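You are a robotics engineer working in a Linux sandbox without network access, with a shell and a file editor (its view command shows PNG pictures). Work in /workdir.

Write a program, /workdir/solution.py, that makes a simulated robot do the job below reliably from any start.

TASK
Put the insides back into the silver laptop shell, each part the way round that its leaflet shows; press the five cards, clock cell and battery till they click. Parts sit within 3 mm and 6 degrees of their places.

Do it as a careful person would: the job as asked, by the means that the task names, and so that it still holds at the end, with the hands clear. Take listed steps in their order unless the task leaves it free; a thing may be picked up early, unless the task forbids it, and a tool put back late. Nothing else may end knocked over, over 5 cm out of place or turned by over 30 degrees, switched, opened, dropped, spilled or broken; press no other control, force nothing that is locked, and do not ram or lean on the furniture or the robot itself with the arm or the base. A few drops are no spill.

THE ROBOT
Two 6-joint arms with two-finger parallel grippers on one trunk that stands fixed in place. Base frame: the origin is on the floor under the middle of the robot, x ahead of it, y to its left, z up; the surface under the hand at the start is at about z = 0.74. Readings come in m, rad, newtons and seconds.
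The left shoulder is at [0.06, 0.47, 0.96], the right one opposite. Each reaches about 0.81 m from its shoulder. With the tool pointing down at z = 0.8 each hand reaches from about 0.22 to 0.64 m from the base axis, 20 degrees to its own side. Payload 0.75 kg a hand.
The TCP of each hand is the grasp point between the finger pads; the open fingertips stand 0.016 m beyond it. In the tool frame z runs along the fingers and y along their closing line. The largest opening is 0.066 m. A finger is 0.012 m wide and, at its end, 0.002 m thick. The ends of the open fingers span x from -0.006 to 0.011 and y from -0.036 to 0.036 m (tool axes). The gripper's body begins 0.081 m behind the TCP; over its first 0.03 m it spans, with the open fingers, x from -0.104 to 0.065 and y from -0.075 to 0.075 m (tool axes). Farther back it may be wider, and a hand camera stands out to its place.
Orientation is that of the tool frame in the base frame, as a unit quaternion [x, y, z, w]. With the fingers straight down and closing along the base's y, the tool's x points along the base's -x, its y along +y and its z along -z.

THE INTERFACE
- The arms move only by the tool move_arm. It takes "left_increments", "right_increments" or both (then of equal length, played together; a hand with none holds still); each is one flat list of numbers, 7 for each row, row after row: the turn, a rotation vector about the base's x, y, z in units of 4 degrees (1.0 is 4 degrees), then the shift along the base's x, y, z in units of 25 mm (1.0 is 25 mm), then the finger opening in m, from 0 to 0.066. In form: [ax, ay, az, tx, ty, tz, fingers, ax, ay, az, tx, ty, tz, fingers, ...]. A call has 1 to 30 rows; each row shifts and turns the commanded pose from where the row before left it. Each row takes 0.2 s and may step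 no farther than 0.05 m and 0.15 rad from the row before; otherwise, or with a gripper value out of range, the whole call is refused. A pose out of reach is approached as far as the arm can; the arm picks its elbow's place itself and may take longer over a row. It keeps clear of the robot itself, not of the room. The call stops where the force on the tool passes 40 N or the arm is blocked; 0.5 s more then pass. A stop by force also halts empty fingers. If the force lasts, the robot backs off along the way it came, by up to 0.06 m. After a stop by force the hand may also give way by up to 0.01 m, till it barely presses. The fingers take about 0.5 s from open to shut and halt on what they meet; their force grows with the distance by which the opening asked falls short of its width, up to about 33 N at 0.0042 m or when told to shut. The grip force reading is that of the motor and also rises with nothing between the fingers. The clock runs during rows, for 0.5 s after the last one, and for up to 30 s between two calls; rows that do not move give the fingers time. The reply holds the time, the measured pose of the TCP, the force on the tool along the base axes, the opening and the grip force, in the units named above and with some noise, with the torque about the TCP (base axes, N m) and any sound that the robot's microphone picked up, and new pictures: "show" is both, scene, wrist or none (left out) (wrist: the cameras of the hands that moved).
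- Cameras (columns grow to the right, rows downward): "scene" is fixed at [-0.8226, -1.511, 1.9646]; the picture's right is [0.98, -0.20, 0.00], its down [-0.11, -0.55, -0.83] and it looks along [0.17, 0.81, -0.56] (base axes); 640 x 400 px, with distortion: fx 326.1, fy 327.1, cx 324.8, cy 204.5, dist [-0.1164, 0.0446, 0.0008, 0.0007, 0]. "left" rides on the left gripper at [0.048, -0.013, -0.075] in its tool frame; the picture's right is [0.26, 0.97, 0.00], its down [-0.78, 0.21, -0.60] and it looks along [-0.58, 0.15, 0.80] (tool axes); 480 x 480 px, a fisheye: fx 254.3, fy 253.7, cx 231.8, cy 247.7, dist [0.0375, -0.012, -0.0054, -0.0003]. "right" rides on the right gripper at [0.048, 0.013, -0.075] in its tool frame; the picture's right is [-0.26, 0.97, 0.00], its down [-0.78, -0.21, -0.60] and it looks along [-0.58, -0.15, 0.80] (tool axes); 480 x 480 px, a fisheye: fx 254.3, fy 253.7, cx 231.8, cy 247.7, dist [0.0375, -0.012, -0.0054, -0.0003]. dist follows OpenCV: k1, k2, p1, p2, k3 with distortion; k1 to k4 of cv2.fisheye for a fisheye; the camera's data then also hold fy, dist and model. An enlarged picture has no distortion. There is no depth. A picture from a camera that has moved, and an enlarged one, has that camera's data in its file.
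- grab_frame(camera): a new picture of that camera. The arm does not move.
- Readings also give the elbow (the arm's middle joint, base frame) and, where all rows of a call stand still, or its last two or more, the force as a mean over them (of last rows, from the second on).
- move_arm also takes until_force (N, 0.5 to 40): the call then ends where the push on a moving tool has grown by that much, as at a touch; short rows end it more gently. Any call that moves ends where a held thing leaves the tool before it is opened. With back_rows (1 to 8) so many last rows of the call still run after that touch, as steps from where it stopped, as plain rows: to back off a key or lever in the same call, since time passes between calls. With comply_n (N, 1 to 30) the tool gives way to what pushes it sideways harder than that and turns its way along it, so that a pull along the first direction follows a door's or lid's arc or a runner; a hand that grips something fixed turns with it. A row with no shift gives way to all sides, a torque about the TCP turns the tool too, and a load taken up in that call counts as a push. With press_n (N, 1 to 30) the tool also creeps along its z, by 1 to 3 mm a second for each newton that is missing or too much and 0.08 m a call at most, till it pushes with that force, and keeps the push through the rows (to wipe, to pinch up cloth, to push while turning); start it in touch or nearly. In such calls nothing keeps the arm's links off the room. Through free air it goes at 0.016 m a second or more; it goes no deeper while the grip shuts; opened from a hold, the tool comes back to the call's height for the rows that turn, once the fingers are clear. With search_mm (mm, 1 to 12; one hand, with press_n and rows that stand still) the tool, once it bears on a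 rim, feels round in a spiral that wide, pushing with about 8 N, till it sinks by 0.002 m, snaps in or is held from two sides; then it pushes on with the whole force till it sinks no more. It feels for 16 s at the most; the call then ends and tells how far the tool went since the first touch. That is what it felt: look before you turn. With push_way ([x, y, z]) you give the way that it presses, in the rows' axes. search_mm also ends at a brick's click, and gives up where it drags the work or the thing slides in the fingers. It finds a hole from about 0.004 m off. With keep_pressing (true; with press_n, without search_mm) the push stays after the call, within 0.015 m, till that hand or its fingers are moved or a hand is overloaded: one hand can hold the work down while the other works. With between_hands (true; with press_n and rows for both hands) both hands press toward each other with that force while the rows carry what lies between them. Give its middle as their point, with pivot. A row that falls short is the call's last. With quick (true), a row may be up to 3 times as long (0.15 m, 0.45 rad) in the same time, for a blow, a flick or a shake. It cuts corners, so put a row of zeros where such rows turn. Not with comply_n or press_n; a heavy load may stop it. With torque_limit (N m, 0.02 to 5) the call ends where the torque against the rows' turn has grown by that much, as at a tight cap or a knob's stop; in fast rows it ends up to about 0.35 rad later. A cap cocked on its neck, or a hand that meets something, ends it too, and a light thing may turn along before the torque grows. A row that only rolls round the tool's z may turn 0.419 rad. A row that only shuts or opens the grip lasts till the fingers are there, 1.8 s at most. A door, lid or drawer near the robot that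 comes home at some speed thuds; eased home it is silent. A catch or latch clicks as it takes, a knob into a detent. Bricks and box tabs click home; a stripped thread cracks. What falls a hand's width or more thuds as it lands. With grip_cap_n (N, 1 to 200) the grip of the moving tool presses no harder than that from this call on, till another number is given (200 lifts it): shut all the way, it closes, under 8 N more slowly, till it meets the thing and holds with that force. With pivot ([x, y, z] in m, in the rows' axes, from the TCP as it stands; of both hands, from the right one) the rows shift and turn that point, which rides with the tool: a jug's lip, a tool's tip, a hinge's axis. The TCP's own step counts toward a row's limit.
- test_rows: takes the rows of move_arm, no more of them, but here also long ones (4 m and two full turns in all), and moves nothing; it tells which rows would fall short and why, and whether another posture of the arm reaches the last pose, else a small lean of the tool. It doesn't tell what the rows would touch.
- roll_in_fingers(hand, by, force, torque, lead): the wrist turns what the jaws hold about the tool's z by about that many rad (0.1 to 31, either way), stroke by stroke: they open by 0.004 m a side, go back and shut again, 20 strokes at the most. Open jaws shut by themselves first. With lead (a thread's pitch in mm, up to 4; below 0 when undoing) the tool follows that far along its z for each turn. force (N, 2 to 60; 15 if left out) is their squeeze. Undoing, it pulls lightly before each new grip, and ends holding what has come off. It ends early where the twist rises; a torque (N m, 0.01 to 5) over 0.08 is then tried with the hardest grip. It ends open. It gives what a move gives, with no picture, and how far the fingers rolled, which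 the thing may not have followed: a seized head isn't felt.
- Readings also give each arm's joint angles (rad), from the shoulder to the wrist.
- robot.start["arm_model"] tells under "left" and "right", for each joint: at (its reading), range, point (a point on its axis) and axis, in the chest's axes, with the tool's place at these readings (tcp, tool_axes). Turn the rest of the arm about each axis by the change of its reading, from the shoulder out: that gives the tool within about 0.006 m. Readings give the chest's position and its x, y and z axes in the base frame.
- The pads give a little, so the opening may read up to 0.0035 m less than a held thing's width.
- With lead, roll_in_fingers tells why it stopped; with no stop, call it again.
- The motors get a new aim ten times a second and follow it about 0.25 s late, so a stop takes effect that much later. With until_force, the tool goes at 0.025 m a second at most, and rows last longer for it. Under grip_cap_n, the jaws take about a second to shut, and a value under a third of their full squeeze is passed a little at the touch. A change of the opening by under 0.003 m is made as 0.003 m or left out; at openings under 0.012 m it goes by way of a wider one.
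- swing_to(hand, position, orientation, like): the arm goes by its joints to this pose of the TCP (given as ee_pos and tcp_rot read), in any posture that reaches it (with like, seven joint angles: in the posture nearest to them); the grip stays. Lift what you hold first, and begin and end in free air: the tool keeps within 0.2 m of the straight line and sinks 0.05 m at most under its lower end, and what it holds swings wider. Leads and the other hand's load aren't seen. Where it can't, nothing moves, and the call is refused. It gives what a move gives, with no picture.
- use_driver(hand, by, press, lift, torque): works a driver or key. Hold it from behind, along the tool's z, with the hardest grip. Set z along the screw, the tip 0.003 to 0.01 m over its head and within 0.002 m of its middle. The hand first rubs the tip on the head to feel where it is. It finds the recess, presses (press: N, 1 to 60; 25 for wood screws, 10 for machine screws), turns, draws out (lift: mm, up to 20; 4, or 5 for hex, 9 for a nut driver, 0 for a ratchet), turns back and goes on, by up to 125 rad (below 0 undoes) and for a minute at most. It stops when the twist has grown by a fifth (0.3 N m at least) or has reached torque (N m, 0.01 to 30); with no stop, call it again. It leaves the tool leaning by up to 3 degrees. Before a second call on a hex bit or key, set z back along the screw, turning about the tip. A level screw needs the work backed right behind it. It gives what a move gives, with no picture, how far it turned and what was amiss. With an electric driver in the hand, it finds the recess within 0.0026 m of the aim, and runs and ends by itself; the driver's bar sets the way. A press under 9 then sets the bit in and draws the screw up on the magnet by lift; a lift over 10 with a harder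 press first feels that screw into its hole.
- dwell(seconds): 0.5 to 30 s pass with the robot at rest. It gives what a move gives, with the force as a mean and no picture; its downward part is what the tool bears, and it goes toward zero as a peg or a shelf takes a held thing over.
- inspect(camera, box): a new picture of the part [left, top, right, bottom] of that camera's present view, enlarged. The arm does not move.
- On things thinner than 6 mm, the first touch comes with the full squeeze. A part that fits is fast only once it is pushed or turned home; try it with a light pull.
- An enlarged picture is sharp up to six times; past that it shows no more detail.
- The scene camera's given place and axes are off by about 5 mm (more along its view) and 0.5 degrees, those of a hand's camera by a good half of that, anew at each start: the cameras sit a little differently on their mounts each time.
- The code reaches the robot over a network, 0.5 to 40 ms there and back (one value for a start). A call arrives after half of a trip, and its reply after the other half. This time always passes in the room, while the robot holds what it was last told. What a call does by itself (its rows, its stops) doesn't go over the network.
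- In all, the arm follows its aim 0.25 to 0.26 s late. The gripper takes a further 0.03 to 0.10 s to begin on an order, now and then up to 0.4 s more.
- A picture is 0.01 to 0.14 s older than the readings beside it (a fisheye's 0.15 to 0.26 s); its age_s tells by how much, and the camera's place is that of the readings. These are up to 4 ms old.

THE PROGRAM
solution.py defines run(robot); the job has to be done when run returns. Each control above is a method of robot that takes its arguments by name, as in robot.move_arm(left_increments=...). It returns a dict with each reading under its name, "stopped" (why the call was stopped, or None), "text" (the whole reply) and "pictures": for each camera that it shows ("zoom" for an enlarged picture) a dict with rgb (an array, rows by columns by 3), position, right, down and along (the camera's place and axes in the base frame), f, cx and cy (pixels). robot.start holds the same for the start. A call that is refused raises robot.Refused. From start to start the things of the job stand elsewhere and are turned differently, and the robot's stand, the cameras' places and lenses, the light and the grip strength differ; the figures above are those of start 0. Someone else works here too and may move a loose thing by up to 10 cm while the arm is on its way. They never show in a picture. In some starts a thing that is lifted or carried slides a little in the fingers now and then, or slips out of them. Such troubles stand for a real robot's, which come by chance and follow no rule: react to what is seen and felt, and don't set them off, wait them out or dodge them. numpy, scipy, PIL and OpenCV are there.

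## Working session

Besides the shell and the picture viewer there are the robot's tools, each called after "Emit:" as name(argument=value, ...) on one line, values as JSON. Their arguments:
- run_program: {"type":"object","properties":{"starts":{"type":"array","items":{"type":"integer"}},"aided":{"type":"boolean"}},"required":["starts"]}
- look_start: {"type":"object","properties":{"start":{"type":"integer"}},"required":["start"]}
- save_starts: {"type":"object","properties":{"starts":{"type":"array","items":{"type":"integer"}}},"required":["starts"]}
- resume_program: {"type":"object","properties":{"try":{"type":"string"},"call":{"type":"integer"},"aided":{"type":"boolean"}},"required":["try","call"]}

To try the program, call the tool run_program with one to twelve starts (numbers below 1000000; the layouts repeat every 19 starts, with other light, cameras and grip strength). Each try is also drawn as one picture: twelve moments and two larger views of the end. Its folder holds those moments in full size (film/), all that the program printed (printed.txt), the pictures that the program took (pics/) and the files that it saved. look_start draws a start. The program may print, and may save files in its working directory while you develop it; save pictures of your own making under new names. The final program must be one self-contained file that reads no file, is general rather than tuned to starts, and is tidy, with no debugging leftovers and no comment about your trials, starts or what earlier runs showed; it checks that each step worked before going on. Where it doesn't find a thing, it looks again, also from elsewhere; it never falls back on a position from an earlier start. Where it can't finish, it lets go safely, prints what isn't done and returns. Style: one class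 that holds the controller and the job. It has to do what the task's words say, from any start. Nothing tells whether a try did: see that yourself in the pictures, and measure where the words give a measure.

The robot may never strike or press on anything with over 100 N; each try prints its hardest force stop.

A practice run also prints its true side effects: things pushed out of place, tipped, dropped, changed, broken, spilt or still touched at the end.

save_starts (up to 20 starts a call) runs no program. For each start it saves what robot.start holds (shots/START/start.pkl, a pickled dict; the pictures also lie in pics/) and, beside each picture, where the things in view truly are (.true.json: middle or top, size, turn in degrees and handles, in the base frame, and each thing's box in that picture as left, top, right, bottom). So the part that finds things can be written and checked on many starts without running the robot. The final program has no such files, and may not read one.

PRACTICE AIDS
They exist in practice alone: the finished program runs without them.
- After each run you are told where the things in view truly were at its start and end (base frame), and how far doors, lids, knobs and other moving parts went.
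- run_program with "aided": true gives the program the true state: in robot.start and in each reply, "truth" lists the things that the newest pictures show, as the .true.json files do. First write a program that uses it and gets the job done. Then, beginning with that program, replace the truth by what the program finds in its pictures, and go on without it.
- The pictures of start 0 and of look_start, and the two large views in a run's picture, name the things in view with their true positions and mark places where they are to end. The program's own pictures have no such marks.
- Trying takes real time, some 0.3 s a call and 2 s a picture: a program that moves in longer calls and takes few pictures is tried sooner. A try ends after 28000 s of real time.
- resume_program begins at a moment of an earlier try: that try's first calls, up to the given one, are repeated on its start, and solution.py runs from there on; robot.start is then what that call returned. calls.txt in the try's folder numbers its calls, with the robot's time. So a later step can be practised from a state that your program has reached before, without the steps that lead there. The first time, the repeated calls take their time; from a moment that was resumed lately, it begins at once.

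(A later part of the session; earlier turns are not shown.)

```bash
cd /workdir; cat src/c_vision.py; cat dev/dbg.py; cat dev/job.py dev/full1.py
```

```text
# Seeing. A view is an undistorted picture with its camera's pose; its fourth channel tells what is not hidden.

def project(view, points):
    local = apply(inverse(view.camera), points)
    return local[..., :2] / np.maximum(local[..., 2:], 1e-4) * view.focal + view.centre


def sample(image, pixels):
    pixels = np.clip(pixels, -9, 9999).astype(np.float32)
    return cv2.remap(image, pixels[..., 0], pixels[..., 1], cv2.INTER_LINEAR)


def tones(rgb):
    return np.log(np.asarray(rgb, np.float32) + 14)


def daylight(image, before):
    """How far the tones of the mat lie from its own colour; `before` where too little of it shows."""
    red, green, blue = np.moveaxis(image[::3, ::3, :3], 2, 0)
    mat = (blue - red > .25) & (green - red > .12) & (green > 4.3)
    return np.median(image[::3, ::3, :3][mat], 0) - tones(COLOURS['mat']) if mat.mean() > .15 else before


def make_view(picture, camera, light):
    image = np.dstack([tones(picture['rgb']), np.ones(picture['rgb'].shape[:2], np.float32)])
    return SimpleNamespace(image=image, camera=camera, focal=picture['f'], centre=np.array([picture['cx'], picture['cy']]),
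                           light=daylight(image, light))


def hide(view, bodies):
    """The view with convex bodies, given by their corners, marked as hiding what lies behind them."""
    mask = np.ones(view.image.shape[:2], np.uint8)
    for body in bodies:
        depth = apply(inverse(view.camera), body)[:, 2:] - .015
        ahead = depth[:, 0] > 0
        if ahead.any():
            cuts = body[ahead, None] + (body[~ahead] - body[ahead, None]) * depth[ahead, None] / (depth[ahead, None] - depth[~ahead])
            outline = project(view, np.vstack([body[ahead], cuts.reshape(-1, 3)]))
            cv2.fillConvexPoly(mask, cv2.convexHull(np.int32(np.clip(outline, -3e4, 3e4))), 0)
    image = view.image.copy()
    image[..., 3] *= mask
    return SimpleNamespace(**{**vars(view), 'image': image})


def cast(eye, points):
    """Where the rays from the eye through the points meet the plane z = 0."""
    return eye[:2] + (points[..., :2] - eye[:2]) * eye[2] / np.maximum(eye[2] - points[..., 2:], 1e-3)


def paint(solids, eye, origin, size, step):
    """The face seen at each cell of the plane z = 0: 2 i + 1 on top of solid i, 2 i + 2 on its side, else 0."""
    faces = np.zeros(np.ceil(size[::-1] / step).astype(int) + 1, np.int16)
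    levels = sorted({z for solid in solids for z in (solid.low, solid.high)})

    def fill(points, face):
        outline = np.rint((cast(eye, points) - origin) / step * 8).astype(np.int32)
        cv2.fillConvexPoly(faces, cv2.convexHull(outline), face, shift=3)

    for below, above in zip(levels[:1] + levels, levels):
        for index, solid in enumerate(solids):
            if solid.low <= below < above <= solid.high:
                fill(np.vstack([level(solid, below), level(solid, above)]), 2 * index + 2)
        for index, solid in enumerate(solids):
            if solid.high == above:
                fill(level(solid, above), 2 * index + 1)
    return faces


def edges(solids):
    """Start, end and solid of all level edges, and whether each is an upper one."""
    rings = [(index, level(solid, z), z == solid.high) for index, solid in enumerate(solids) for z in dict.fromkeys((solid.high, solid.low))]
    return (np.vstack([ring for _, ring, _ in rings]), np.vstack([np.roll(ring, -1, 0) for _, ring, _ in rings]),
            np.concatenate([[index] * len(ring) for index, ring, _ in rings]),
            np.concatenate([[upper] * len(ring) for _, ring, upper in rings]))


PROFILE = 4


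def match_edges(solids, place, view, step, reach):
    """For points on the visible edges: how well the picture agrees at each shift across the edge, in steps."""
    start, end, owner, upper = edges(solids)
    length = norm(end - start)
    ends = np.cumsum(length)
    at = np.arange(step, ends[-1], np.clip(ends[-1] / 1200, 2 * step, 7 * step))
    edge = np.searchsorted(ends, at)
    share = 1 - (ends[edge] - at) / length[edge]
    points = start[edge] + (end - start)[edge] * share[:, None]
    normals = np.cross(unit(end - start), UP)[edge]
    eye = apply(inverse(place), view.camera[:3, 3])
    keep = sample(view.image[..., 3], project(view, apply(place, points))[None])[0] > .99
    keep &= (upper[edge] | (((eye - points) * normals).sum(1) > 0)) & (norm(eye - points) < 2.5 * (eye[2] - points[:, 2]))
    if keep.sum() < 8:
        return None
    edge, share, points, normals = edge[keep], share[keep], points[keep], normals[keep]
    spots = cast(eye, points)
    origin = spots.min(0) - (PROFILE + 3) * step
    faces = paint(solids, eye, origin, np.ptp(spots, axis=0) + (2 * PROFILE + 6) * step, step / 3)
    fine = np.arange(-3 * PROFILE - 3, 3 * PROFILE + 4)
    cells = np.rint((spots - origin)[:, None] * 3 / step + fine[:, None] * normals[:, None, :2]).astype(int)
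    faces = faces[cells[..., 1], cells[..., 0]]
    keep = (faces[:, 3 * PROFILE + 1] - 1) // 2 == owner[edge]
    if keep.sum() < 8:
        return None
    edge, share, points, normals, spots, faces = (values[keep] for values in (edge, share, points, normals, spots, faces))

    pixel = np.median(norm(eye - points)) / view.focal
    image = cv2.GaussianBlur(view.image, (0, 0), max(.5, .7 * step / pixel))
    shifts = np.arange(-reach - PROFILE, reach + PROFILE + 1)
    line = np.c_[spots, np.zeros(len(spots))][:, None] + shifts[:, None] * normals[:, None] * step
    real = np.mean([sample(image, project(view, apply(place, line + np.cross(normals, UP)[:, None] * step * side)))
                    for side in (-1, 0, 1)], 0)
    palette = tones([(0, 0, 0)] + [np.multiply(COLOURS[solid.colour], shade) for solid in solids for shade in (1, .45)])
    drawn = palette[faces]
    tops = faces[:, 3:-3:3] % 2 == 1
    light = np.median((real[:, reach:-reach, :3] - drawn[:, 3:-3:3])[tops], 0) if tops.any() else np.zeros(3)
    tint = light - view.light - np.mean(light - view.light)
    drawn += light - tint * max(0, 1 - .12 / (norm(tint) + 1e-6))
    mirrors = np.array([False] + [solid.colour == 'metal' for solid in solids for _ in SIDES])[faces]
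    sheen = palette[faces] + (np.median(real[:, :reach + 2, :3].mean(2), 1)[:, None] - palette[faces].mean(2))[..., None]
    drawn = np.where(mirrors[..., None], sheen, drawn)
    drawn = np.where(((faces == 0) | mirrors & (faces % 2 == 0))[..., None], real[:, -3:, :3].mean(1)[:, None], drawn)
    drawn = gaussian_filter1d(drawn, 2.6, axis=1)[:, 3:-3:3]

    taper = np.hanning(2 * PROFILE + 2)[1:-1]
    expected = np.diff(drawn, axis=1)
    found = sliding_window_view(np.diff(real[..., :3], axis=1), 2 * PROFILE, axis=1)
    contrast = np.einsum('ntc,ntc,t->n', expected, expected, taper)[:, None]
    energy = np.einsum('nkct,nkct,t->nk', found, found, taper)
    scores = np.einsum('ntc,nkct,t->nk', expected, found, taper) / np.sqrt((contrast + 1e-6) * (energy + .03 * contrast + 4e-4))
    clear = sliding_window_view(real[..., 3], 2 * PROFILE + 1, axis=1)[..., 1:-1].min(2) > .95
    keep = clear[:, reach] & (contrast[:, 0] > np.where(mirrors.any(1), .003, .012))
    depth = eye[2] - points[:, 2:]
    pull = (normals + UP * ((points - eye) * normals).sum(1)[:, None] / depth) * eye[2] / depth / step
    return SimpleNamespace(scores=(scores * clear)[keep], rows=np.c_[pull, np.cross(points, pull)][keep], owner=owner[edge][keep],
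                           edge=edge[keep], share=share[keep], points=points[keep]) if keep.sum() >= 8 else None


def pick_peaks(scores, expected, spread):
    """The best shift near the expected one in each row of scores, and its score."""
    reach, rows = scores.shape[1] // 2, np.arange(len(scores))
    before, middle, after = scores[:, :-2], scores[:, 1:-1], scores[:, 2:]
    shifts = np.arange(1 - reach, reach) + np.clip((after - before) / np.maximum(4 * middle - 2 * before - 2 * after, 1e-6), -.5, .5)
    peaks = np.where((middle >= before) & (middle > after), np.maximum(middle, 0), 0)
    best = np.argmax(peaks ** 3 / (1 + ((shifts - expected[:, None]) / spread) ** 2), 1)
    return shifts[rows, best], peaks[rows, best]


def best_slide(scores, rows, doubt):
    """The shift and turn in the plane, out of a lattice of them, that brings the most edges into agreement."""
    reach = scores.shape[1] // 2
    span = np.minimum(reach / np.maximum(np.percentile(np.abs(rows), 90, axis=0), 1e-9), 2.5 * doubt)
    lattice = np.mgrid[-1:1:13j, -1:1:13j, 0:1, 0:1, 0:1, -1:1:9j].reshape(6, -1).T * span
    shifts = np.clip(np.rint(lattice @ rows.T).astype(int), -reach - 1, reach + 1)
    gains = np.pad(np.maximum(scores, 0) ** 3, ((0, 0), (1, 1)))
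    return lattice[np.argmax(gains[np.arange(len(rows)), shifts + reach + 1].sum(1) - np.square(lattice / doubt).sum(1) / 2)]


def fit(solids, guess, views, doubt, error=4 * MM):
    """Fits a shape's pose to its edges in the views. `doubt` is the guess's spread along and about its own axes.
    Of a very tall shape only what lies on top is fitted."""
    if solids[0].high > .1:
        top = flat(0, 0, solids[0].high)
        found = fit(moved(solids[1:], inverse(top)), guess @ top, views, doubt, error)
        found.pose = found.pose @ inverse(top)
        return found
    finest = max(.2 * MM, min(1.25 * apply(inverse(guess), view.camera[:3, 3])[2] / view.focal for view in views))
    coarsest = max(error / 8, finest)
    steps = np.geomspace(coarsest, finest, int(np.log(coarsest / finest) / np.log(2.2) + 1.9))
    place, prior = guess, np.diag(1 / np.square(doubt))
    for stage, step in enumerate([coarsest, *steps[1:], finest]):
        matches = [match for view in views for match in [match_edges(solids, place, view, step, 6 if stage else 10)] if match]
        if not matches:
            return SimpleNamespace(pose=guess, quality=0, count=0, information=np.zeros((6, 6)))
        scores, rows, owner = (np.concatenate([getattr(match, key) for match in matches]) for key in ('scores', 'rows', 'owner'))
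        back = difference(inverse(place) @ guess, np.eye(4))
        change = np.zeros(6) if stage else best_slide(scores, rows, np.array(doubt))
        for spread in (3, 3, 2, 2, 1.5, 1, .8, .8):
            shifts, peaks = pick_peaks(scores, rows @ change, spread)
            weights = np.clip(2 * peaks - .7, 0, 1) / (1 + ((shifts - rows @ change) / spread) ** 2) ** 2 / (2 + len(rows) / 100)
            information = rows.T * weights @ rows
            change = np.linalg.solve(information + prior, rows.T * weights @ shifts + prior @ back)
        place = place @ nudged(np.eye(4), change)
    agrees = (peaks > .55) & (np.abs(shifts - rows @ change) < 1.8)
    weights = 1 / np.sqrt(np.bincount(owner)[owner] + 4)
    return SimpleNamespace(pose=place, quality=agrees @ weights / weights.sum(), count=agrees.sum(), information=information)


def refit(solids, guess, views, doubt, error=4 * MM):
    """A fit that, as long as it comes out poor, is begun anew from beside the guess."""
    best = fit(solids, guess, views, doubt, error)
    score = 1.45 * best.quality * best.count
    for x, y in ((1, 0), (-1, 0), (0, 1), (0, -1)):
        if best.quality < .75:
            again = fit(solids, guess @ flat(.7 * error * x, .7 * error * y, 0), views, doubt, error / 2)
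            if again.quality * again.count > score:
                best, score = again, again.quality * again.count
    return best


def doubts(kind, shift, height, tilt, yaw):
    """The spread of a guess. The round cell shows no turn, and a plate on edge shows little of its height and tilt."""
    if 'upright' in kind:
        shift, height, tilt = shift + .002, height / 5, tilt / 5
    return [shift, shift, height, tilt, tilt, .001 if 'cell' in kind else yaw]


def rectified(view, place, xs, ys):
    """The view on a grid in a plane."""
    scale = view.focal / norm(view.camera[:3, 3] - place[:3, 3])
    image = cv2.GaussianBlur(view.image, (0, 0), max(.3, .45 * (xs[1] - xs[0]) * scale))
    return sample(image, project(view, apply(place, np.dstack([*np.meshgrid(xs, ys), np.zeros((len(ys), len(xs)))]))))


def marking(view, solid, place):
    """How sharply the tones on top of a solid change."""
    xs, ys = (np.arange(-.8 * half, .8 * half, .25 * MM) for half in solid.outline.max(0))
    image = rectified(view, place @ flat(0, 0, solid.high), xs, ys)
    seen = (cv2.erode(image[..., 3], np.ones((9, 9))) > .99) & (np.hypot(*np.meshgrid(xs / xs[0], ys / ys[0])) < 1)
    return np.percentile(np.abs(image[..., 1] - cv2.GaussianBlur(image[..., 1], (0, 0), 3))[seen], 98) if seen.any() else 0


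def face_up(view, found):
    return found.quality > .55 and marking(view, SHAPES[found.kind][0], found.pose) > (.04 if found.kind == 'cell' else .12)


def handedness(view, place):
    """How much more a hinge looks like the right one than like the left one, in standard deviations."""
    view = hide(view, [apply(place, corners([solid])) for solid in SHAPES['hinge'][1:]])
    image = rectified(view, place @ flat(0, 0, .002), MM * np.arange(-15, 16), MM * np.arange(-17, 18))
    seen = cv2.erode(np.float32(image[..., 3] > .99), np.ones((3, 3)))
    fine, coarse = (cv2.GaussianBlur(image[..., 1] * seen, (0, 0), size) / (cv2.GaussianBlur(seen, (0, 0), size) + 1e-6)
                    for size in (.7, 2.5))
    pattern = np.vstack([-MOTTLING[::-1, ::-1], np.zeros((7, 15)), MOTTLING]) * seen[1::2, 1::2]
    return (np.tanh((fine - coarse) / .015)[1::2, 1::2] * pattern).sum() / (np.linalg.norm(pattern) + 1e-6)


SHINY = ('silver', 'steel', 'metal', 'chrome', 'brass', 'black', 'soot')
HUES = np.float32([[1 / 3, 1, 0], [1 / 3, -1, -1], [1 / 3, 0, 1]])


def survey(view, centre, half, step):
    """The hues on a level square round a point, the light taken from the mat."""
    image = rectified(view, pose(centre), *[np.arange(-half, half, step)] * 2)
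    hues = np.moveaxis((image[..., :3] - view.light) @ HUES, 2, 0).astype(np.float16, order='C')
    return SimpleNamespace(hues=hues, seen=image[..., 3] > .99, known=np.zeros_like(hues[0]), origin=centre - (half, half, 0), step=step)


def likeness(plan, name):
    """How much each cell of a survey is like a colour or, without a name, like the background."""
    known = np.float32(plan.known)
    if not name:
        return np.max([likeness(plan, 'mat'), likeness(plan, 'pink'), known], 0)
    hue = tones(COLOURS[name]) @ HUES
    spread = np.float32([.3 if name in SHINY else .22, *(.06 + .12 * norm(hue[1:])) * np.array([1, 1.3])])
    like = plan.seen / (1 + np.square((plan.hues - hue[:, None, None]) / spread[:, None, None]).sum(0) / 5) ** 2
    return np.where(known > 0, like * np.clip(.25 + 3 * (like - known), .25, 1), like)


def discount(plan, eye, things):
    """Makes what a survey shows of known things count as background."""
    solids = join(moved(thing.solids, flat(0, 0, -plan.origin[2]) @ thing.pose) for thing in things)
    cells = len(plan.seen)
    faces = paint(solids, eye - UP * plan.origin[2], plan.origin[:2], np.full(2, cells * plan.step), plan.step)[:cells, :cells]
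    colours = np.array([-1] + [list(COLOURS).index(solid.colour) for solid in solids for _ in SIDES])[faces]
    for index, name in enumerate(COLOURS):
        if index in colours:
            like = likeness(SimpleNamespace(hues=plan.hues, seen=plan.seen, known=0), name)
            plan.known = np.maximum(plan.known, np.float16(like * cv2.dilate(np.uint8(colours == index), np.ones((5, 5)))))


@cache
def stencils(kind, step):
    """For each turn of a shape and each of its colours: plus where the colour should be, minus round about."""
    solids = SHAPES[kind]
    radius = norm(corners(solids)[:, :2]).max()
    cells = 2 * int(radius / step + 4.5) + 1
    middle = (4 * cells - 1) / 2
    faces = paint(solids, UP * 99, np.full(2, -middle * step / 4), np.full(2, cells * step), step / 4)[:4 * cells, :4 * cells]
    names = np.array([''] + [solid.colour for solid in solids for _ in SIDES])[faces]
    around = cv2.dilate(np.uint8(faces > 0), np.ones((25, 25))) > 0
    areas = {name: around & (names == name) for name in sorted(set(names.flat)) if (names == name).sum() > 16 * 14}
    shares = np.sqrt([area.sum() for area in areas.values()])
    weights = np.dstack([area / area.sum() - .7 * (around & ~area) / (around & ~area).sum() for area in areas.values()])
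    weights = 16 * weights.astype(np.float32)
    yaws = np.linspace(0, 360, 4 * int(radius / step * .7 + 1), endpoint=False)
    turned = (cv2.warpAffine(weights, cv2.getRotationMatrix2D((middle, middle), -yaw, 1), weights.shape[:2]) for yaw in yaws)
    turned = [cv2.split(cv2.resize(stencil, (cells, cells), interpolation=cv2.INTER_AREA)) for stencil in turned]
    return list(areas), shares / shares.sum(), np.radians(yaws), turned


def summits(scores, count, radius):
    """The highest scores that lie apart from each other, with their columns and rows."""
    for _ in range(count):
        row, column = np.unravel_index(scores.argmax(), scores.shape)
        yield scores[row, column], column, row
        cv2.circle(scores, (int(column), int(row)), int(radius), -1, -1)


def search(kind, plan, count=2):
    """The places in a survey that look most like a kind of thing, as (score, x, y, yaw)."""
    radius = norm(corners(SHAPES[kind])[:, :2]).max()
    shrink = max(1, int(np.sqrt(radius * .7 * MM) / 2.2 / plan.step + .5))
    step = plan.step * shrink
    names, shares, yaws, turned = stencils(kind, round(step, 5))
    size = len(plan.seen) // shrink
    layers = [likeness(plan, name)[:size * shrink, :size * shrink] for name in names]
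    layers = [np.pad(cv2.resize(layer, (size, size), interpolation=cv2.INTER_AREA), len(turned[0][0]) // 2) for layer in layers]
    scores = np.float32([sum(share * np.log(.08 + np.maximum(cv2.matchTemplate(layer, stencil, cv2.TM_CCORR), 0))
                             for layer, stencil, share in zip(layers, stencil_set, shares)) for stencil_set in turned])
    return [(score, *plan.origin[:2] + np.array([column, row]) * step + (step - plan.step) / 2, yaws[scores[:, row, column].argmax()])
            for score, column, row in summits(np.exp(scores.max(0)), count, .7 * radius / step)]


def circles(view, centre, half, count=2):
    """The same for the cell, which mirrors the room and is known by its round outline alone."""
    step = .7 * MM
    line = np.arange(-half, half, step)
    image = rectified(view, pose(centre), line, line)
    slopes = np.array([100 * cv2.Sobel(image[..., :3], -1, *order) for order in ((1, 0), (0, 1))])
    dx, dy = np.int16(np.take_along_axis(slopes, np.square(slopes).sum(0).argmax(2)[None, ..., None], 3)[..., 0])
    lines = (cv2.Canny(dx, dy, 10, 20, L2gradient=True) > 0) & (cv2.erode(image[..., 3], np.ones((5, 5))) > .99)
    y, x = np.mgrid[-18:19, -18:19] * step
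    ring = np.clip(2 - np.abs(np.hypot(x, y) - .01) / (.65 * MM), 0, 1) / 100
    scores = sum(cv2.filter2D(np.float32(lines * wave(2 * np.arctan2(dy, dx))), -1, ring * wave(2 * np.arctan2(y, x)))
                 for wave in (np.cos, np.sin))
    return [(score, centre[0] + line[column], centre[1] + line[row], 0.) for score, column, row in summits(scores, count, 12)]

import pickle,time,os,sys,traceback
np.set_printoptions(precision=1,suppress=True,linewidth=220)
LOG=open('log.txt','w');VIEWS=[];NC=[0];VERB=[0];LOC=[0];LIMIT=[1800,700];LAST=[0];REC=[0]
def log(*a): print(NC[0],*a,file=LOG,flush=True)
def pack(v):
    d=dict(vars(v));d.pop('plan',0);d['image']=(np.clip(np.exp(v.image[...,:3])-14+.5,0,255).astype(np.uint8),v.image[...,3]>.5);return d
class Spy:
    def __init__(s,r): s.r=r;s.start=r.start;s.Refused=r.Refused;s.truth=[];s.tape=open('tape.pkl','wb');pickle.dump(dict(r.start),s.tape)
    def __getattr__(s,k):
        def f(**kw):
            if NC[0]>LIMIT[0] or time.process_time()>LIMIT[1]: print('WATCHDOG');raise KeyboardInterrupt
            NC[0]+=1
            try: o=getattr(s.r,k)(**kw)
            except s.Refused as e: log('   REFUSED',e);pickle.dump((k,kw,str(e)),s.tape);raise
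            pickle.dump((k,kw,dict(o)),s.tape);s.tape.flush();s.truth=o.get('truth') or s.truth
            if o.get('stopped'): log('   STOPPED',o['stopped'])
            for l in o['text'].split('\n'):
                if l.strip() and not l.startswith(('clock','left_','right_','chest ','left joints','right joints','stopped','stops so')) and k not in('inspect','grab_frame'): log('   TEXT',l[:300])
            return o
        return f
def d6(d): return '[%.1f %.1f %.1f | %.1f %.1f %.1f]'%(*d[:3]*1e3,*d[3:]/DEG)
_fit=fit;QUIET=[0]
def fit(solids,guess,views,doubt,error=4*MM):
    f=LAST[0]=_fit(solids,guess,views,doubt,error)
    if not QUIET[0]:
        k=([k for k,s in SHAPES.items() if len(s)==len(solids) and s[0].high==solids[0].high and np.allclose(np.ptp(s[0].outline,axis=0),np.ptp(solids[0].outline,axis=0))]+['?'])[0]
        log('     fit',k,'q%.2f n%d'%(f.quality,f.count),d6(difference(inverse(guess)@f.pose,np.eye(4))),'z%.1f'%(f.pose[2,3]*1e3-740))
        pickle.dump((NC[0],k,[pack(v) for v in views],solids,guess,f.pose,doubt,error),open('fit%04d_%d.pkl'%(NC[0],len(VIEWS)),'wb'));VIEWS.append(0)
    return f
_marking=marking
def marking(view,solid,place):
    m=_marking(view,solid,place);log('   marking %.2f'%m,solid.colour);pickle.dump((NC[0],'mark',[pack(view)],[solid],place,place,0,0),open('mark%04d.pkl'%NC[0],'wb'));return m
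def trace(a,name,show=None,quiet=False):
    f=getattr(a,name)
    def g(*x,**k):
        log(' >',name,*[getattr(v,'kind',v) for v in x if isinstance(v,str) or hasattr(v,'kind')]) if not show else 0
        QUIET[0]+=quiet
        try: r=f(*x,**k)
        except RuntimeError as e: log('  SETBACK in',name,e);raise
        finally: QUIET[0]-=quiet
        if show and show(r,*x): log('  ',name,show(r,*x))
        return r
    setattr(a,name,g)
def save(a,tag):
    pickle.dump(({k:v for k,v in vars(a).items() if k not in('robot','reading','troubles') and not callable(v)},NC[0]),open('state%04d.pkl'%NC[0],'wb'));log('STATE',tag,'t=%.0f cpu=%.0f'%(a.reading['clock'],time.process_time()))
def begin(robot,state=None):
    spy=Spy(robot)
    if state:
        d,n=pickle.load(open('/workdir/runs/'+state,'rb'));NC[0]=n
        a=LaptopAssembler(SimpleNamespace(Refused=robot.Refused,start=pickle.load(open('/workdir/shots/0/start.pkl','rb'))));vars(a).update(d);a.robot=spy;a.reading=robot.start
    else: a=LaptopAssembler(spy)
    for p in a.parts: p.solids=SHAPES[p.kind]
    for n in('calibrate','sweep','spot'): trace(a,n,quiet=True)
    for n in('pick','insert','put_down','stand_up','lay_down','nudge','review','follow_shell','tip_over'): trace(a,n)
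    ch=a.chart
    a.chart=lambda V:(pickle.dump(([pack(v) for v in V],NC[0],a.shell.pose,spy.truth),open('V%04d.pkl'%NC[0],'wb')),ch(V))
    lo=a.locate
    def locate(p,*x):
        save(a,p.kind);QUIET[0]+=p.kind not in('hinge','upright caddy','upright drive')
        try: lo(p,*x)
        except RuntimeError as e: log('  SETBACK in locate',e);raise
        finally: QUIET[0]=0
        log('  at',d6(difference(p.pose,flat(0,0,.74))),*[(t['centre'],t['yaw'],t['tilt']) for t in spy.truth if p.kind.split()[-1] in t['name']])
    a.locate=locate
    trace(a,'shove',lambda r,p,w:'%s %.1f to %s'%(w.hand,norm((w.places[-1]-w.places[0])[:3,3])*1e3,d6(difference(p.pose,flat(0,0,.74)))))
    trace(a,'make_room')
    trace(a,'examine',lambda r,p,*x:'%s %s q%.2f %s %s'%(p.kind,bool(r),REC[0].quality,d6(difference(REC[0].pose,flat(0,0,.74))),[(t['centre'],t['yaw'],t['tilt']) for t in spy.truth if p.kind.split()[-1] in t['name']]) if not r or a.dropped&{p.kind.split()[-1]} else '')
    trace(a,'recognise',lambda r,*x:REC.__setitem__(0,r) or '')
    lg=a.let_go
    a.let_go=lambda:(log('LETGO',traceback.format_exc().strip().split('\n')[-1][:200]),lg())
    trace(a,'route',lambda r,p,*x:'%s c%.1f %s w%.0f tip%s lean%.0f %s'%(p.kind,r.cost,r.hand,r.width*1e3,r.tip[:3,3]*1e3,np.degrees(np.arcsin(r.tip[2,0])),'' if r.relay is None else 'RELAY %s %s'%(d6(difference(r.relay,flat(0,0,.74))),'TOW' if r.towed else 'ROUGH' if r.rough else '')))
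    trace(a,'pinch',lambda r,h,p:'gap %.1f F %.1f'%(r*1e3,a.reading[h+'_finger_force']))
    trace(a,'lower',lambda r,h,g,*x:'h %.1f miss %s bear %.1f/%.1f'%(r*1e3,a.steering(h,g)[0]*1e3,a.bearing(h),x[-1]))
    st=a.steering;last=[0]
    def steering(h,g):
        r=st(h,g)
        if VERB[0] and last[0]!=NC[0]: last[0]=NC[0];log('       .',r[0]*1e3,'%.1f'%a.bearing(h))
        return r
    a.steering=steering
    trace(a,'hop',lambda r,h,g,*x:'miss %s'%(a.steering(h,g)[0]*1e3))
    trace(a,'press',lambda r,p:'%s %s'%(p.kind,p.clicked))
    trace(a,'inspect',lambda r,p:'%s %s %s'%(p.kind,r,d6(difference(LAST[0].pose,np.eye(4)))+d6(difference(inverse(p.base.pose@p.home)@p.pose,np.eye(4)))))
    trace(a,'register',lambda r,*x:LOC.__setitem__(0,r) or '')
    return a
def report(a):
    save(a,'end');print('t=%.0f'%a.reading['clock'],'NOT DONE:',[(p.kind,p.trouble) for p in a.parts if not a.done(p)])
def job(a,parts):
    for p in parts:
        if p.kind=='caddy' and FRESH[0]: a.sweep()
        if not a.done(p): a.work_on(p)
    report(a)
FRESH=[1]
def run(robot):
    a=begin(robot)
    try: a.run()
    except KeyboardInterrupt: pass
    report(a)
```

```bash
cd /workdir; cat src/m_motion.py src/n_look.py
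```

```text
WIDEST, AROUND_PLATE = .066, .04
TABLE = .74
ROOM = .26
TIP = pose((.003, 0, .0165))
LENS = {'left': np.array([.045, -.013, -.0915]), 'right': np.array([.045, .013, -.0915])}
LANDMARKS = MM * np.array([(-115, 80, 8), (110, 85, 8), (-115, -25, 8), (135, -90, 8), (55, -80, 8), (45, 45, 8), (-80, -95, 8)])
POSTURES = (0, 5), (0, -20), (0, 42), (70, 18), (140, -8), (-70, 30), (-140, -8), (0, 30), (35, 42)
ERROR_SPREAD = np.r_[np.tile([.02, .01, .01, .04, .04, .04, .003, .003, .003, .006, .006, .006], 2), .1, .1, .001, .0002, .0002, .2]
SWEEP = (.29, .13), (.48, .11), (.67, .11), (.67, .32), (.48, .32), (.29, .32), (.29, .53), (.48, .53), (.67, .53)
# Points of the gripper that have to keep before the face of the robot's stand, or above its top and the arms' bases on it.
BULK = MM * np.array([*product((-105, 55), (-20, 20), (-110, -134, -158)), *product((-24, 21), (-65, 65), (-35, -78, -121))])
STAND, STAND_TOP, BASE_TOP = .181, .845, .891
TUCKED = .3, 1.85, 0, 1
PARKED = {hand: pose((.3, SHOULDER[hand][1], .93), tool_axes(0)) for hand in HANDS}


class LaptopAssembler:
    """Puts the parts back into the laptop. A step that does not work out raises a RuntimeError and is tried anew."""

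    def __init__(self, robot):
        self.robot = robot
        self.reading = robot.start
        self.troubles = RuntimeError, ValueError, cv2.error, robot.Refused
        self.offsets = {hand: np.zeros(6) for hand in HANDS}
        self.mount = {hand: np.eye(4) for hand in HANDS}
        self.optics = {hand: (picture['f'], (picture['cx'], picture['cy']), self.lens(hand, picture))
                       for hand in HANDS for picture in [robot.start['pictures'][hand]]}
        self.table = TABLE
        self.shell = SimpleNamespace(kind='shell', solids=SHAPES['shell'], pose=None)
        self.parts = []
        for kind, base, x, y, z, yaw in STEPS:
            base = next(thing for thing in (self.shell, *self.parts) if thing.kind == base)
            self.parts.append(SimpleNamespace(kind=kind, solids=SHAPES[kind], pose=None, base=base, placed=False, clicked=False,
                                              trouble='its turn did not come', lying=None, shunned=[], misses=0,
                                              home=flat(x * MM, y * MM, z * MM, yaw * DEG)))
        self.clutter = []
        self.mat = None
        self.bare = []
        self.barred = []
        self.tried_berths = []
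        self.dropped = set()
        self.clicks = 0
        self.held = {hand: None for hand in HANDS}
        self.light = {hand: 0 for hand in HANDS}
        self.blur = {hand: 5 * MM for hand in HANDS}
        self.opening = {hand: WIDEST for hand in HANDS}
        self.aim = {hand: self.joints(hand) + slack(hand, self.joints(hand))[0] for hand in HANDS}

    # Moving. All poses are those of the point between the fingertips.

    def joints(self, hand):
        rough = np.array(self.reading[hand + '_joint angles'])[[0, 1, 3, 4, 5, 6]] * MIRROR[hand]
        tool = pose(self.reading[hand + '_ee_pos'], Rotation.from_quat(self.reading[hand + '_tcp_rot']).as_matrix())
        fine = backward(hand, tool, rough)
        return fine if np.abs(fine - rough).max() < .03 else rough

    def tip(self, hand):
        return forward(hand, self.joints(hand) + self.offsets[hand])[0] @ TIP

    def solve(self, hand, tip, near=None):
        return backward(hand, tip @ inverse(TIP), near) - self.offsets[hand]

    def line(self, hand, goals, pace, start=None, near=None):
        """Joint angles along straight lines through the goals, one set for each row."""
        start, path = (self.tip(hand), [self.joints(hand)]) if start is None else (start, [near])
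        for goal in goals:
            step = difference(goal, start)
            count = int(max(norm(step[:3]) / pace, norm(step[3:]) / min(.11, 10 * pace))) + 1
            for share in np.arange(1, count + 1) / count:
                path.append(self.solve(hand, nudged(start, step * share), path[-1]))
                if np.isnan(path[-1]).any():
                    raise RuntimeError('out of reach')
            start = goal
        return path[1:]

    def play(self, hand, path, push=None, opening=None, wait=0, free=True, **options):
        """Follows joint angles, aiming ahead by the joints' sag and friction and by the force to push with."""
        if opening is not None:
            self.opening[hand] = float(np.clip(opening, 0, WIDEST))
        start = before = self.joints(hand)
        sense, aims = np.zeros(6), []
        for q, force in zip(path, np.broadcast_to(np.zeros(3) if push is None else push, (len(path), 3))):
            sense = np.clip(sense + (q - before) / .0007, -1, 1)
            sag, band = slack(hand, q)
            aims.append(q + sag + band * sense + force @ forward(hand, q)[1][:3] / STIFFNESS)
            before = q
        stopped = self.send(hand, aims + [aims[-1] if aims else self.aim[hand]] * wait, options)
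        q = self.joints(hand)
        sag, band = slack(hand, q)
        if free and not stopped:
            slid = (q - start) * sense > .0015
            lead = self.aim[hand] - q - sag
            self.aim[hand] = self.aim[hand] + .7 * (np.where(slid, band * sense, np.clip(lead, -band, band)) - lead)
        return stopped

    def send(self, hand, aims, options):
        rows, before = [], forward(hand, self.aim[hand])[0]
        for aim in aims:
            after = forward(hand, aim)[0]
            step = difference(after, before)
            count = int(max(norm(step[:3]) / .048, norm(step[3:]) / .145)) + 1
            rows += [[*step[3:] / count / (4 * DEG), *step[:3] / count / .025, self.opening[hand]]] * count
            before = after
        for first in range(0, len(rows), 30):
            increments = [float(value) for row in rows[first:first + 30] for value in row]
            self.reading = self.robot.move_arm(**{hand + '_increments': increments}, **options)
            self.clicks += any(sound in self.reading['text'] for sound in ('snap', 'click'))
            if self.reading['stopped']:
                self.aim[hand] = self.joints(hand)
                if self.held[hand] and 'left the tool' in self.reading['stopped']:
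                    self.lose(hand)
                return self.reading['stopped']
        self.aim[hand] = aims[-1]

    def move(self, hand, *goals, pace=.02, **options):
        return self.play(hand, self.line(hand, goals, pace), **options)

    def steering(self, hand, goal):
        """What the held part, or else the fingertips, lack to a goal in x, y, z and turn, and the joint steps for each of these.
        The shoulder does the upright part, and the wrist, which has the least friction, the rest."""
        place = self.tip(hand) @ self.held[hand].place if self.held[hand] else self.tip(hand)
        tool, jacobian = forward(hand, self.joints(hand) + self.offsets[hand])
        jacobian[:3] += np.cross(jacobian[3:].T, (place - tool)[:3, 3]).T
        steps, rows = np.eye(6)[:, [1, 3, 4, 5]], [0, 1, 2, 5]
        return difference(goal, place)[rows], steps @ np.linalg.inv((jacobian @ steps)[rows])

    def bearing(self, hand):
        """The upward force that the shoulder feels, its own friction included."""
        force = np.array(self.reading.get(hand + '_mean force', self.reading[hand + '_ft_force']))
        lever = apply(self.tip(hand), (0, 0, -HAND)) - SHOULDER[hand]
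        return force[2] - lever[2] * (force[:2] @ lever[:2]) / (lever[:2] @ lever[:2])

    def hover(self, hand, tip):
        """Comes down slowly to a pose; gives the bearing beyond which the hand can be taken to touch something."""
        self.move(hand, tip, pace=.004, wait=2)
        heavy = self.held[hand] and HANDLING[self.held[hand].part.kind].squeeze > 50
        return np.clip(self.bearing(hand), 0 if heavy else 2.2, 4) + 2.5

    def lower(self, hand, goal, stop, rim, touch):
        """Lets the hand down to a height over a goal, or till it touches, and gives the height reached.
        It is lined up with the goal by the time that it passes the height of a rim."""
        patience = 5
        for _ in range(40):
            miss, steps = self.steering(hand, goal)
            height = -miss[2]
            if height < stop + .4 * MM or self.bearing(hand) > touch:
                break
            sink = min(height - stop, max(1.1 * MM, (height - (rim if height > rim - 1.5 * MM else max(stop, 0))) / 2))
            sink = min(sink, 3 * MM) if self.held[hand] else sink
            if height < rim - 1.5 * MM and self.held[hand]:
                miss *= 0
            elif patience and rim < height < rim + 2.5 * MM and norm(miss[:2]) + .02 * abs(miss[3]) > .45 * MM:
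                sink, patience = 0, patience - 1
            self.send(hand, [self.aim[hand] + steps @ (miss * (.7, .7, 0, .7) - (0, 0, sink, 0))] * 3, {})
            if "robot's body" in self.reading['text']:
                self.barred.append(self.tip(hand))
                raise RuntimeError('the arm would meet the robot')
        return height

    def hop(self, hand, goal, rise):
        """Lifts the hand a little and leaves it ready to come down toward a goal."""
        miss, steps = self.steering(hand, goal)
        aim = self.aim[hand] + steps @ (miss * (1, 1, 0, 1) + (0, 0, rise, 0))
        over = aim + steps[:, 2] * 1.5 * MM - 2 * slack(hand, self.joints(hand))[1] * (0, 1, 0, 0, 0, 0)
        self.send(hand, [over, over, (over + aim) / 2, aim, aim, aim], {})

    def headroom(self, hand, tips):
        """How far the gripper keeps from the robot's own stand, as a share of a safe distance."""
        x, y, z = np.moveaxis(apply(tips, BULK), -1, 0)
        top = np.where(np.abs(y - SHOULDER[hand][1]) < .06, BASE_TOP, STAND_TOP)
        return np.minimum(np.maximum((x - STAND) / .02, (z - top) / .04).min(-1), 1)

    def allowed(self, hand, tips, margin=.02):
        """Whether the arm reaches poses with its gripper clear of the table and of the robot's own stand."""
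        free = self.headroom(hand, tips) > 0
        for tip in self.barred:
            free &= (norm((tips - tip)[..., :3, 3]) > .04) | (norm(norm((tips - tip)[..., :3, :3])) > .3)
        lowest = (tips[..., 2, :3] @ BODY.T).min(-1) + tips[..., 2, 3]
        return free & (lowest > self.table + .022) & (leeway(self.solve(hand, tips)) > margin)

    def ceiling(self, points, reach):
        """A height that is safely above all that lies within reach of some points."""
        tops = [apply(thing.pose, corners(thing.solids))[:, 2].max() for thing in self.things(*self.clutter)
                if norm(points[..., :2] - thing.pose[:2, 3]).min() < reach]
        top = max(tops, default=self.table)
        return top + np.clip(.6 * (top - self.table), .018, .035)

    def bulk(self, hand, tips):
        """Points of a hand and of its load at some poses."""
        hold = self.held[hand]
        load = [apply(hold.place, corners(hold.part.solids))] if hold else []
        return apply(tips, np.vstack([gripper(self.opening[hand]), *load]))

    def brushes(self, hand, tips):
        """Whether a hand or its load would come near the leaflet at some poses."""
        return clearance(self.bulk(hand, tips), [thing for thing in self.clutter if thing.kind == 'leaflet']) < .012

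    def raised(self, hand, tip, height):
        """A pose with the hand and its load above a height, drawn in as far as the arm's reach needs."""
        rise = max(0, height - self.bulk(hand, tip)[:, 2].min())
        inward = unit((SHOULDER[hand] - tip[:3, 3]) * (1, 1, 0))
        for back in np.arange(0, .15, .005):
            goal = shifted(tip, UP * rise + inward * back)
            if leeway(self.solve(hand, goal)) > -.01:
                return goal
        return tip

    def arc(self, hand, start, goal, first, height):
        """Joint angles along a straight line above a height, with the wrist turning the way that its joints allow."""
        last = self.solve(hand, goal)
        if np.isnan(last).any():
            raise RuntimeError('out of reach')
        count = int(max(norm(goal[:3, 3] - start[:3, 3]) / .035, np.abs(last - first).max() / .12)) + 1
        path = []
        for share in np.arange(1, count + 1) / count:
            q = first + share * (last - first)
            axes = forward(hand, q + self.offsets[hand])[0][:3, :3]
            straight = self.solve(hand, self.raised(hand, pose(start[:3, 3] + share * (goal - start)[:3, 3], axes), height), q)
            path.append(straight if leeway(straight) > -.01 else q)
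        return path

    def crossing(self, hand, start, goal, first, height):
        """An arc or, where the leaflet stands in its way, three of them by way of poses with the arm drawn in."""
        path = self.arc(hand, start, goal, first, height)
        if self.brushes(hand, np.array([forward(hand, q + self.offsets[hand])[0] @ TIP for q in path])).any():
            stops = [self.raised(hand, forward(hand, np.r_[q[0], TUCKED, q[5]])[0] @ TIP, height) for q in (first, path[-1])]
            path = [first]
            for before, after in pairwise([start, *stops, goal]):
                path += self.arc(hand, before, after, path[-1], height)
        return path

    def travel(self, hand, goal, **options):
        """Takes a hand to a pose, above everything on the table and with the other hand out of the way."""
        other = HANDS[hand == 'left']
        if norm(self.tip(other)[:2, 3] - goal[:2, 3]) < .36 and norm(self.tip(other)[:3, 3] - PARKED[other][:3, 3]) > .05:
            self.travel(other, PARKED[other])
        start = self.tip(hand)
        step = difference(goal, start)
        if norm(step[:2]) < .012 and norm(step[3:]) < .15:
            return self.move(hand, goal, **options)
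        hold = self.held[hand]
        reach = .12 + (norm(corners(hold.part.solids)).max() if hold else .08)
        height = max(self.table + (.042 if hold else .075), self.ceiling(np.linspace(start[:2, 3], goal[:2, 3], 20), reach))
        first, last = (self.raised(hand, tip, height) for tip in (start, goal))
        path = self.line(hand, [first, first], .015) if first[2, 3] > start[2, 3] else []
        path += self.crossing(hand, first, last, path[-1] if path else self.joints(hand), height)
        path += self.line(hand, [last, goal], .015, last, path[-1]) if last[2, 3] > goal[2, 3] else []
        if self.play(hand, path, **options):
            raise RuntimeError('the %s arm was stopped on its way' % hand)

    # Looking.

    def lens(self, hand, picture):
        """The pose of a picture's camera relative to the fingertips, before calibration."""
        axes = np.transpose([picture['right'], picture['down'], picture['along']])
        return pose(LENS[hand], forward(hand, self.joints(hand))[0][:3, :3].T @ axes)

    def snapshot(self, hand, point, size):
        """An enlarged view round a point from where the hand is now."""
        (focal, centre, lens), tip = self.optics[hand], self.tip(hand)
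        ray = apply(inverse(tip @ self.mount[hand] @ lens), point)
        half = np.clip(focal * np.arctan(size / 2 / norm(ray)), 45, 200)
        middle = centre + unit(ray[:2]) * focal * np.arctan2(norm(ray[:2]), ray[2])
        middle = np.clip(middle, half, 480 - half)
        picture = self.robot.inspect(camera=hand, box=[int(edge) for edge in (*(middle - half), *(middle + half))])['pictures']['zoom']
        joints, given = self.joints(hand), self.lens(hand, picture)
        view = make_view(picture, tip @ self.mount[hand] @ given, self.light[hand])
        vars(view).update(hand=hand, joints=joints, given=given, point=point, size=size)
        self.light[hand] = view.light
        return hide(view, fingers(tip, self.reading[hand + '_finger_gap'], self.blur[hand]))

    def look(self, point, size, hands=HANDS, distance=.12, wish=None, tilt=.15):
        """Moves a hand's camera over a point and takes a view. `wish` is a heading, from straight out, and a lean."""
        options, floor = [], max(self.table + .058, self.ceiling(point, .16) - .015)
        for hand in hands:
            outward = np.arctan2(*(point - SHOULDER[hand])[1::-1])
            wished = tool_axes(outward + wish[0] * DEG, wish[1] * DEG) if wish else None
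            for heading in outward + np.radians([0, 35, -35, 70, -70, 105, -105, 140, -140]):
                for lean in np.radians([-20, -8, 5, 18, 30, 42]):
                    axes = tool_axes(heading, lean)
                    ray = axes @ (-np.sin(tilt), 0, np.cos(tilt))
                    tip = point - axes @ LENS[hand] - ray * max(distance, size * .9)
                    tip = pose(tip + ray / ray[2] * max(0, floor - tip[2]), axes)
                    if self.allowed(hand, tip, .05) and not self.brushes(hand, tip[None])[0]:
                        travel = norm(self.solve(hand, tip) - self.joints(hand))
                        options.append((norm(turn_vector(axes @ wished.T)) if wish else np.arccos(-ray[2]) + .1 * travel, hand, tip))
        if not options:
            raise RuntimeError('no place to look from')
        _, hand, tip = min(options, key=lambda option: option[0])
        self.travel(hand, tip, wait=3, opening=WIDEST)
        return self.snapshot(hand, point, size)

    def find_shell(self, hand):
        """A first view of the whole shell, and the shell's pose in it."""
        for x, y in ((.39, .04), (.45, -.1), (.45, .18), (.3, 0)):
            point = np.array([x, y, self.table + .006])
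            view = self.look(point, .42, [hand], tilt=.1)
            fits = [fit(SHAPES['shell'], flat(x, y, self.table, yaw + half), [view], [.02] * 3 + [.06] * 3, .025)
                    for _, x, y, yaw in search('shell', survey(view, point, .33, .003), 3) for half in (0, np.pi)]
            best = max(fits, key=lambda found: found.quality * found.count)
            if best.quality > .65 and best.count > 120:
                return view, best
        raise RuntimeError('the shell was not found')

    def calibrate(self):
        """Finds the shell, the joints' offsets and the cameras' mounts from views of the shell in many postures."""
        sightings, errors = [], np.zeros(30)
        for hand in HANDS:
            sightings.append(self.find_shell(hand))
            origin = self.shell.pose if hand != HANDS[0] else flat(*sightings[0][1].pose[:2, 3], TABLE, yaw_of(sightings[0][1].pose))
            errors = self.adjust(sightings, errors * (np.arange(30) < 24), origin)
            marks = apply(self.shell.pose, LANDMARKS)
            marks = marks[np.argsort(norm(marks - SHOULDER[hand]))]
            for mark, wish in zip(marks[[1, 0, 2, 3, 0, 1, 0, 4, 2]], POSTURES):
                view = self.look(mark, .16, [hand], wish=wish)
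                found = fit(SHAPES['shell'], self.shell.pose, [view], [.005] * 3 + [.02] * 3, 3 * MM + 2.5 * self.blur[hand])
                if found.quality > .65 and found.count > 80:
                    sightings.append((view, found))
                    errors = self.adjust(sightings, errors, origin)
                    self.blur[hand] = max(.5 * MM, .65 * self.blur[hand])
            if self.blur[hand] > .6 * MM:
                raise RuntimeError('the %s arm could not be calibrated' % hand)

    def adjust(self, sightings, errors, origin):
        """Solves for both arms' joint offsets and camera mounts and for the shell's shift from `origin`."""
        measured = []
        for view, found in sightings:
            camera = inverse(found.pose) @ view.camera
            focus = pose(camera[:3, 3] - camera[:3, 2] * camera[2, 3] / camera[2, 2])
            lever = np.eye(6)
            lever[:3, 3:] = np.cross(focus[:3, 3], np.eye(3))
            spread = lever @ np.linalg.inv(found.information + np.eye(6)) @ lever.T + np.diag([.3 * MM] * 3 + [.0015] * 3) ** 2
            measured.append((view, inverse(camera) @ focus, inverse(focus), np.linalg.inv(np.linalg.cholesky(spread))))

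        def unpack(values, hand):
            first, place = 12 * HANDS.index(hand), pose(LENS[hand])
            return values[first:first + 6], nudged(place, values[first + 6:first + 12]) @ inverse(place)

        def misses(values):
            arms, shell = {hand: unpack(values, hand) for hand in HANDS}, inverse(nudged(origin, values[24:]))
            return np.concatenate([values / ERROR_SPREAD] + [
                weight @ difference(back @ shell @ forward(view.hand, view.joints + arms[view.hand][0])[0] @ TIP
                                    @ arms[view.hand][1] @ view.given @ focus, np.eye(4))
                for view, focus, back, weight in measured])

        errors = least_squares(misses, errors, loss='soft_l1', f_scale=2, x_scale=.001, ftol=1e-4).x
        for hand in HANDS:
            self.offsets[hand], self.mount[hand] = unpack(errors, hand)
        self.shell.pose = nudged(origin, errors[24:])
        self.table = self.shell.pose[2, 3]
        return errors
```

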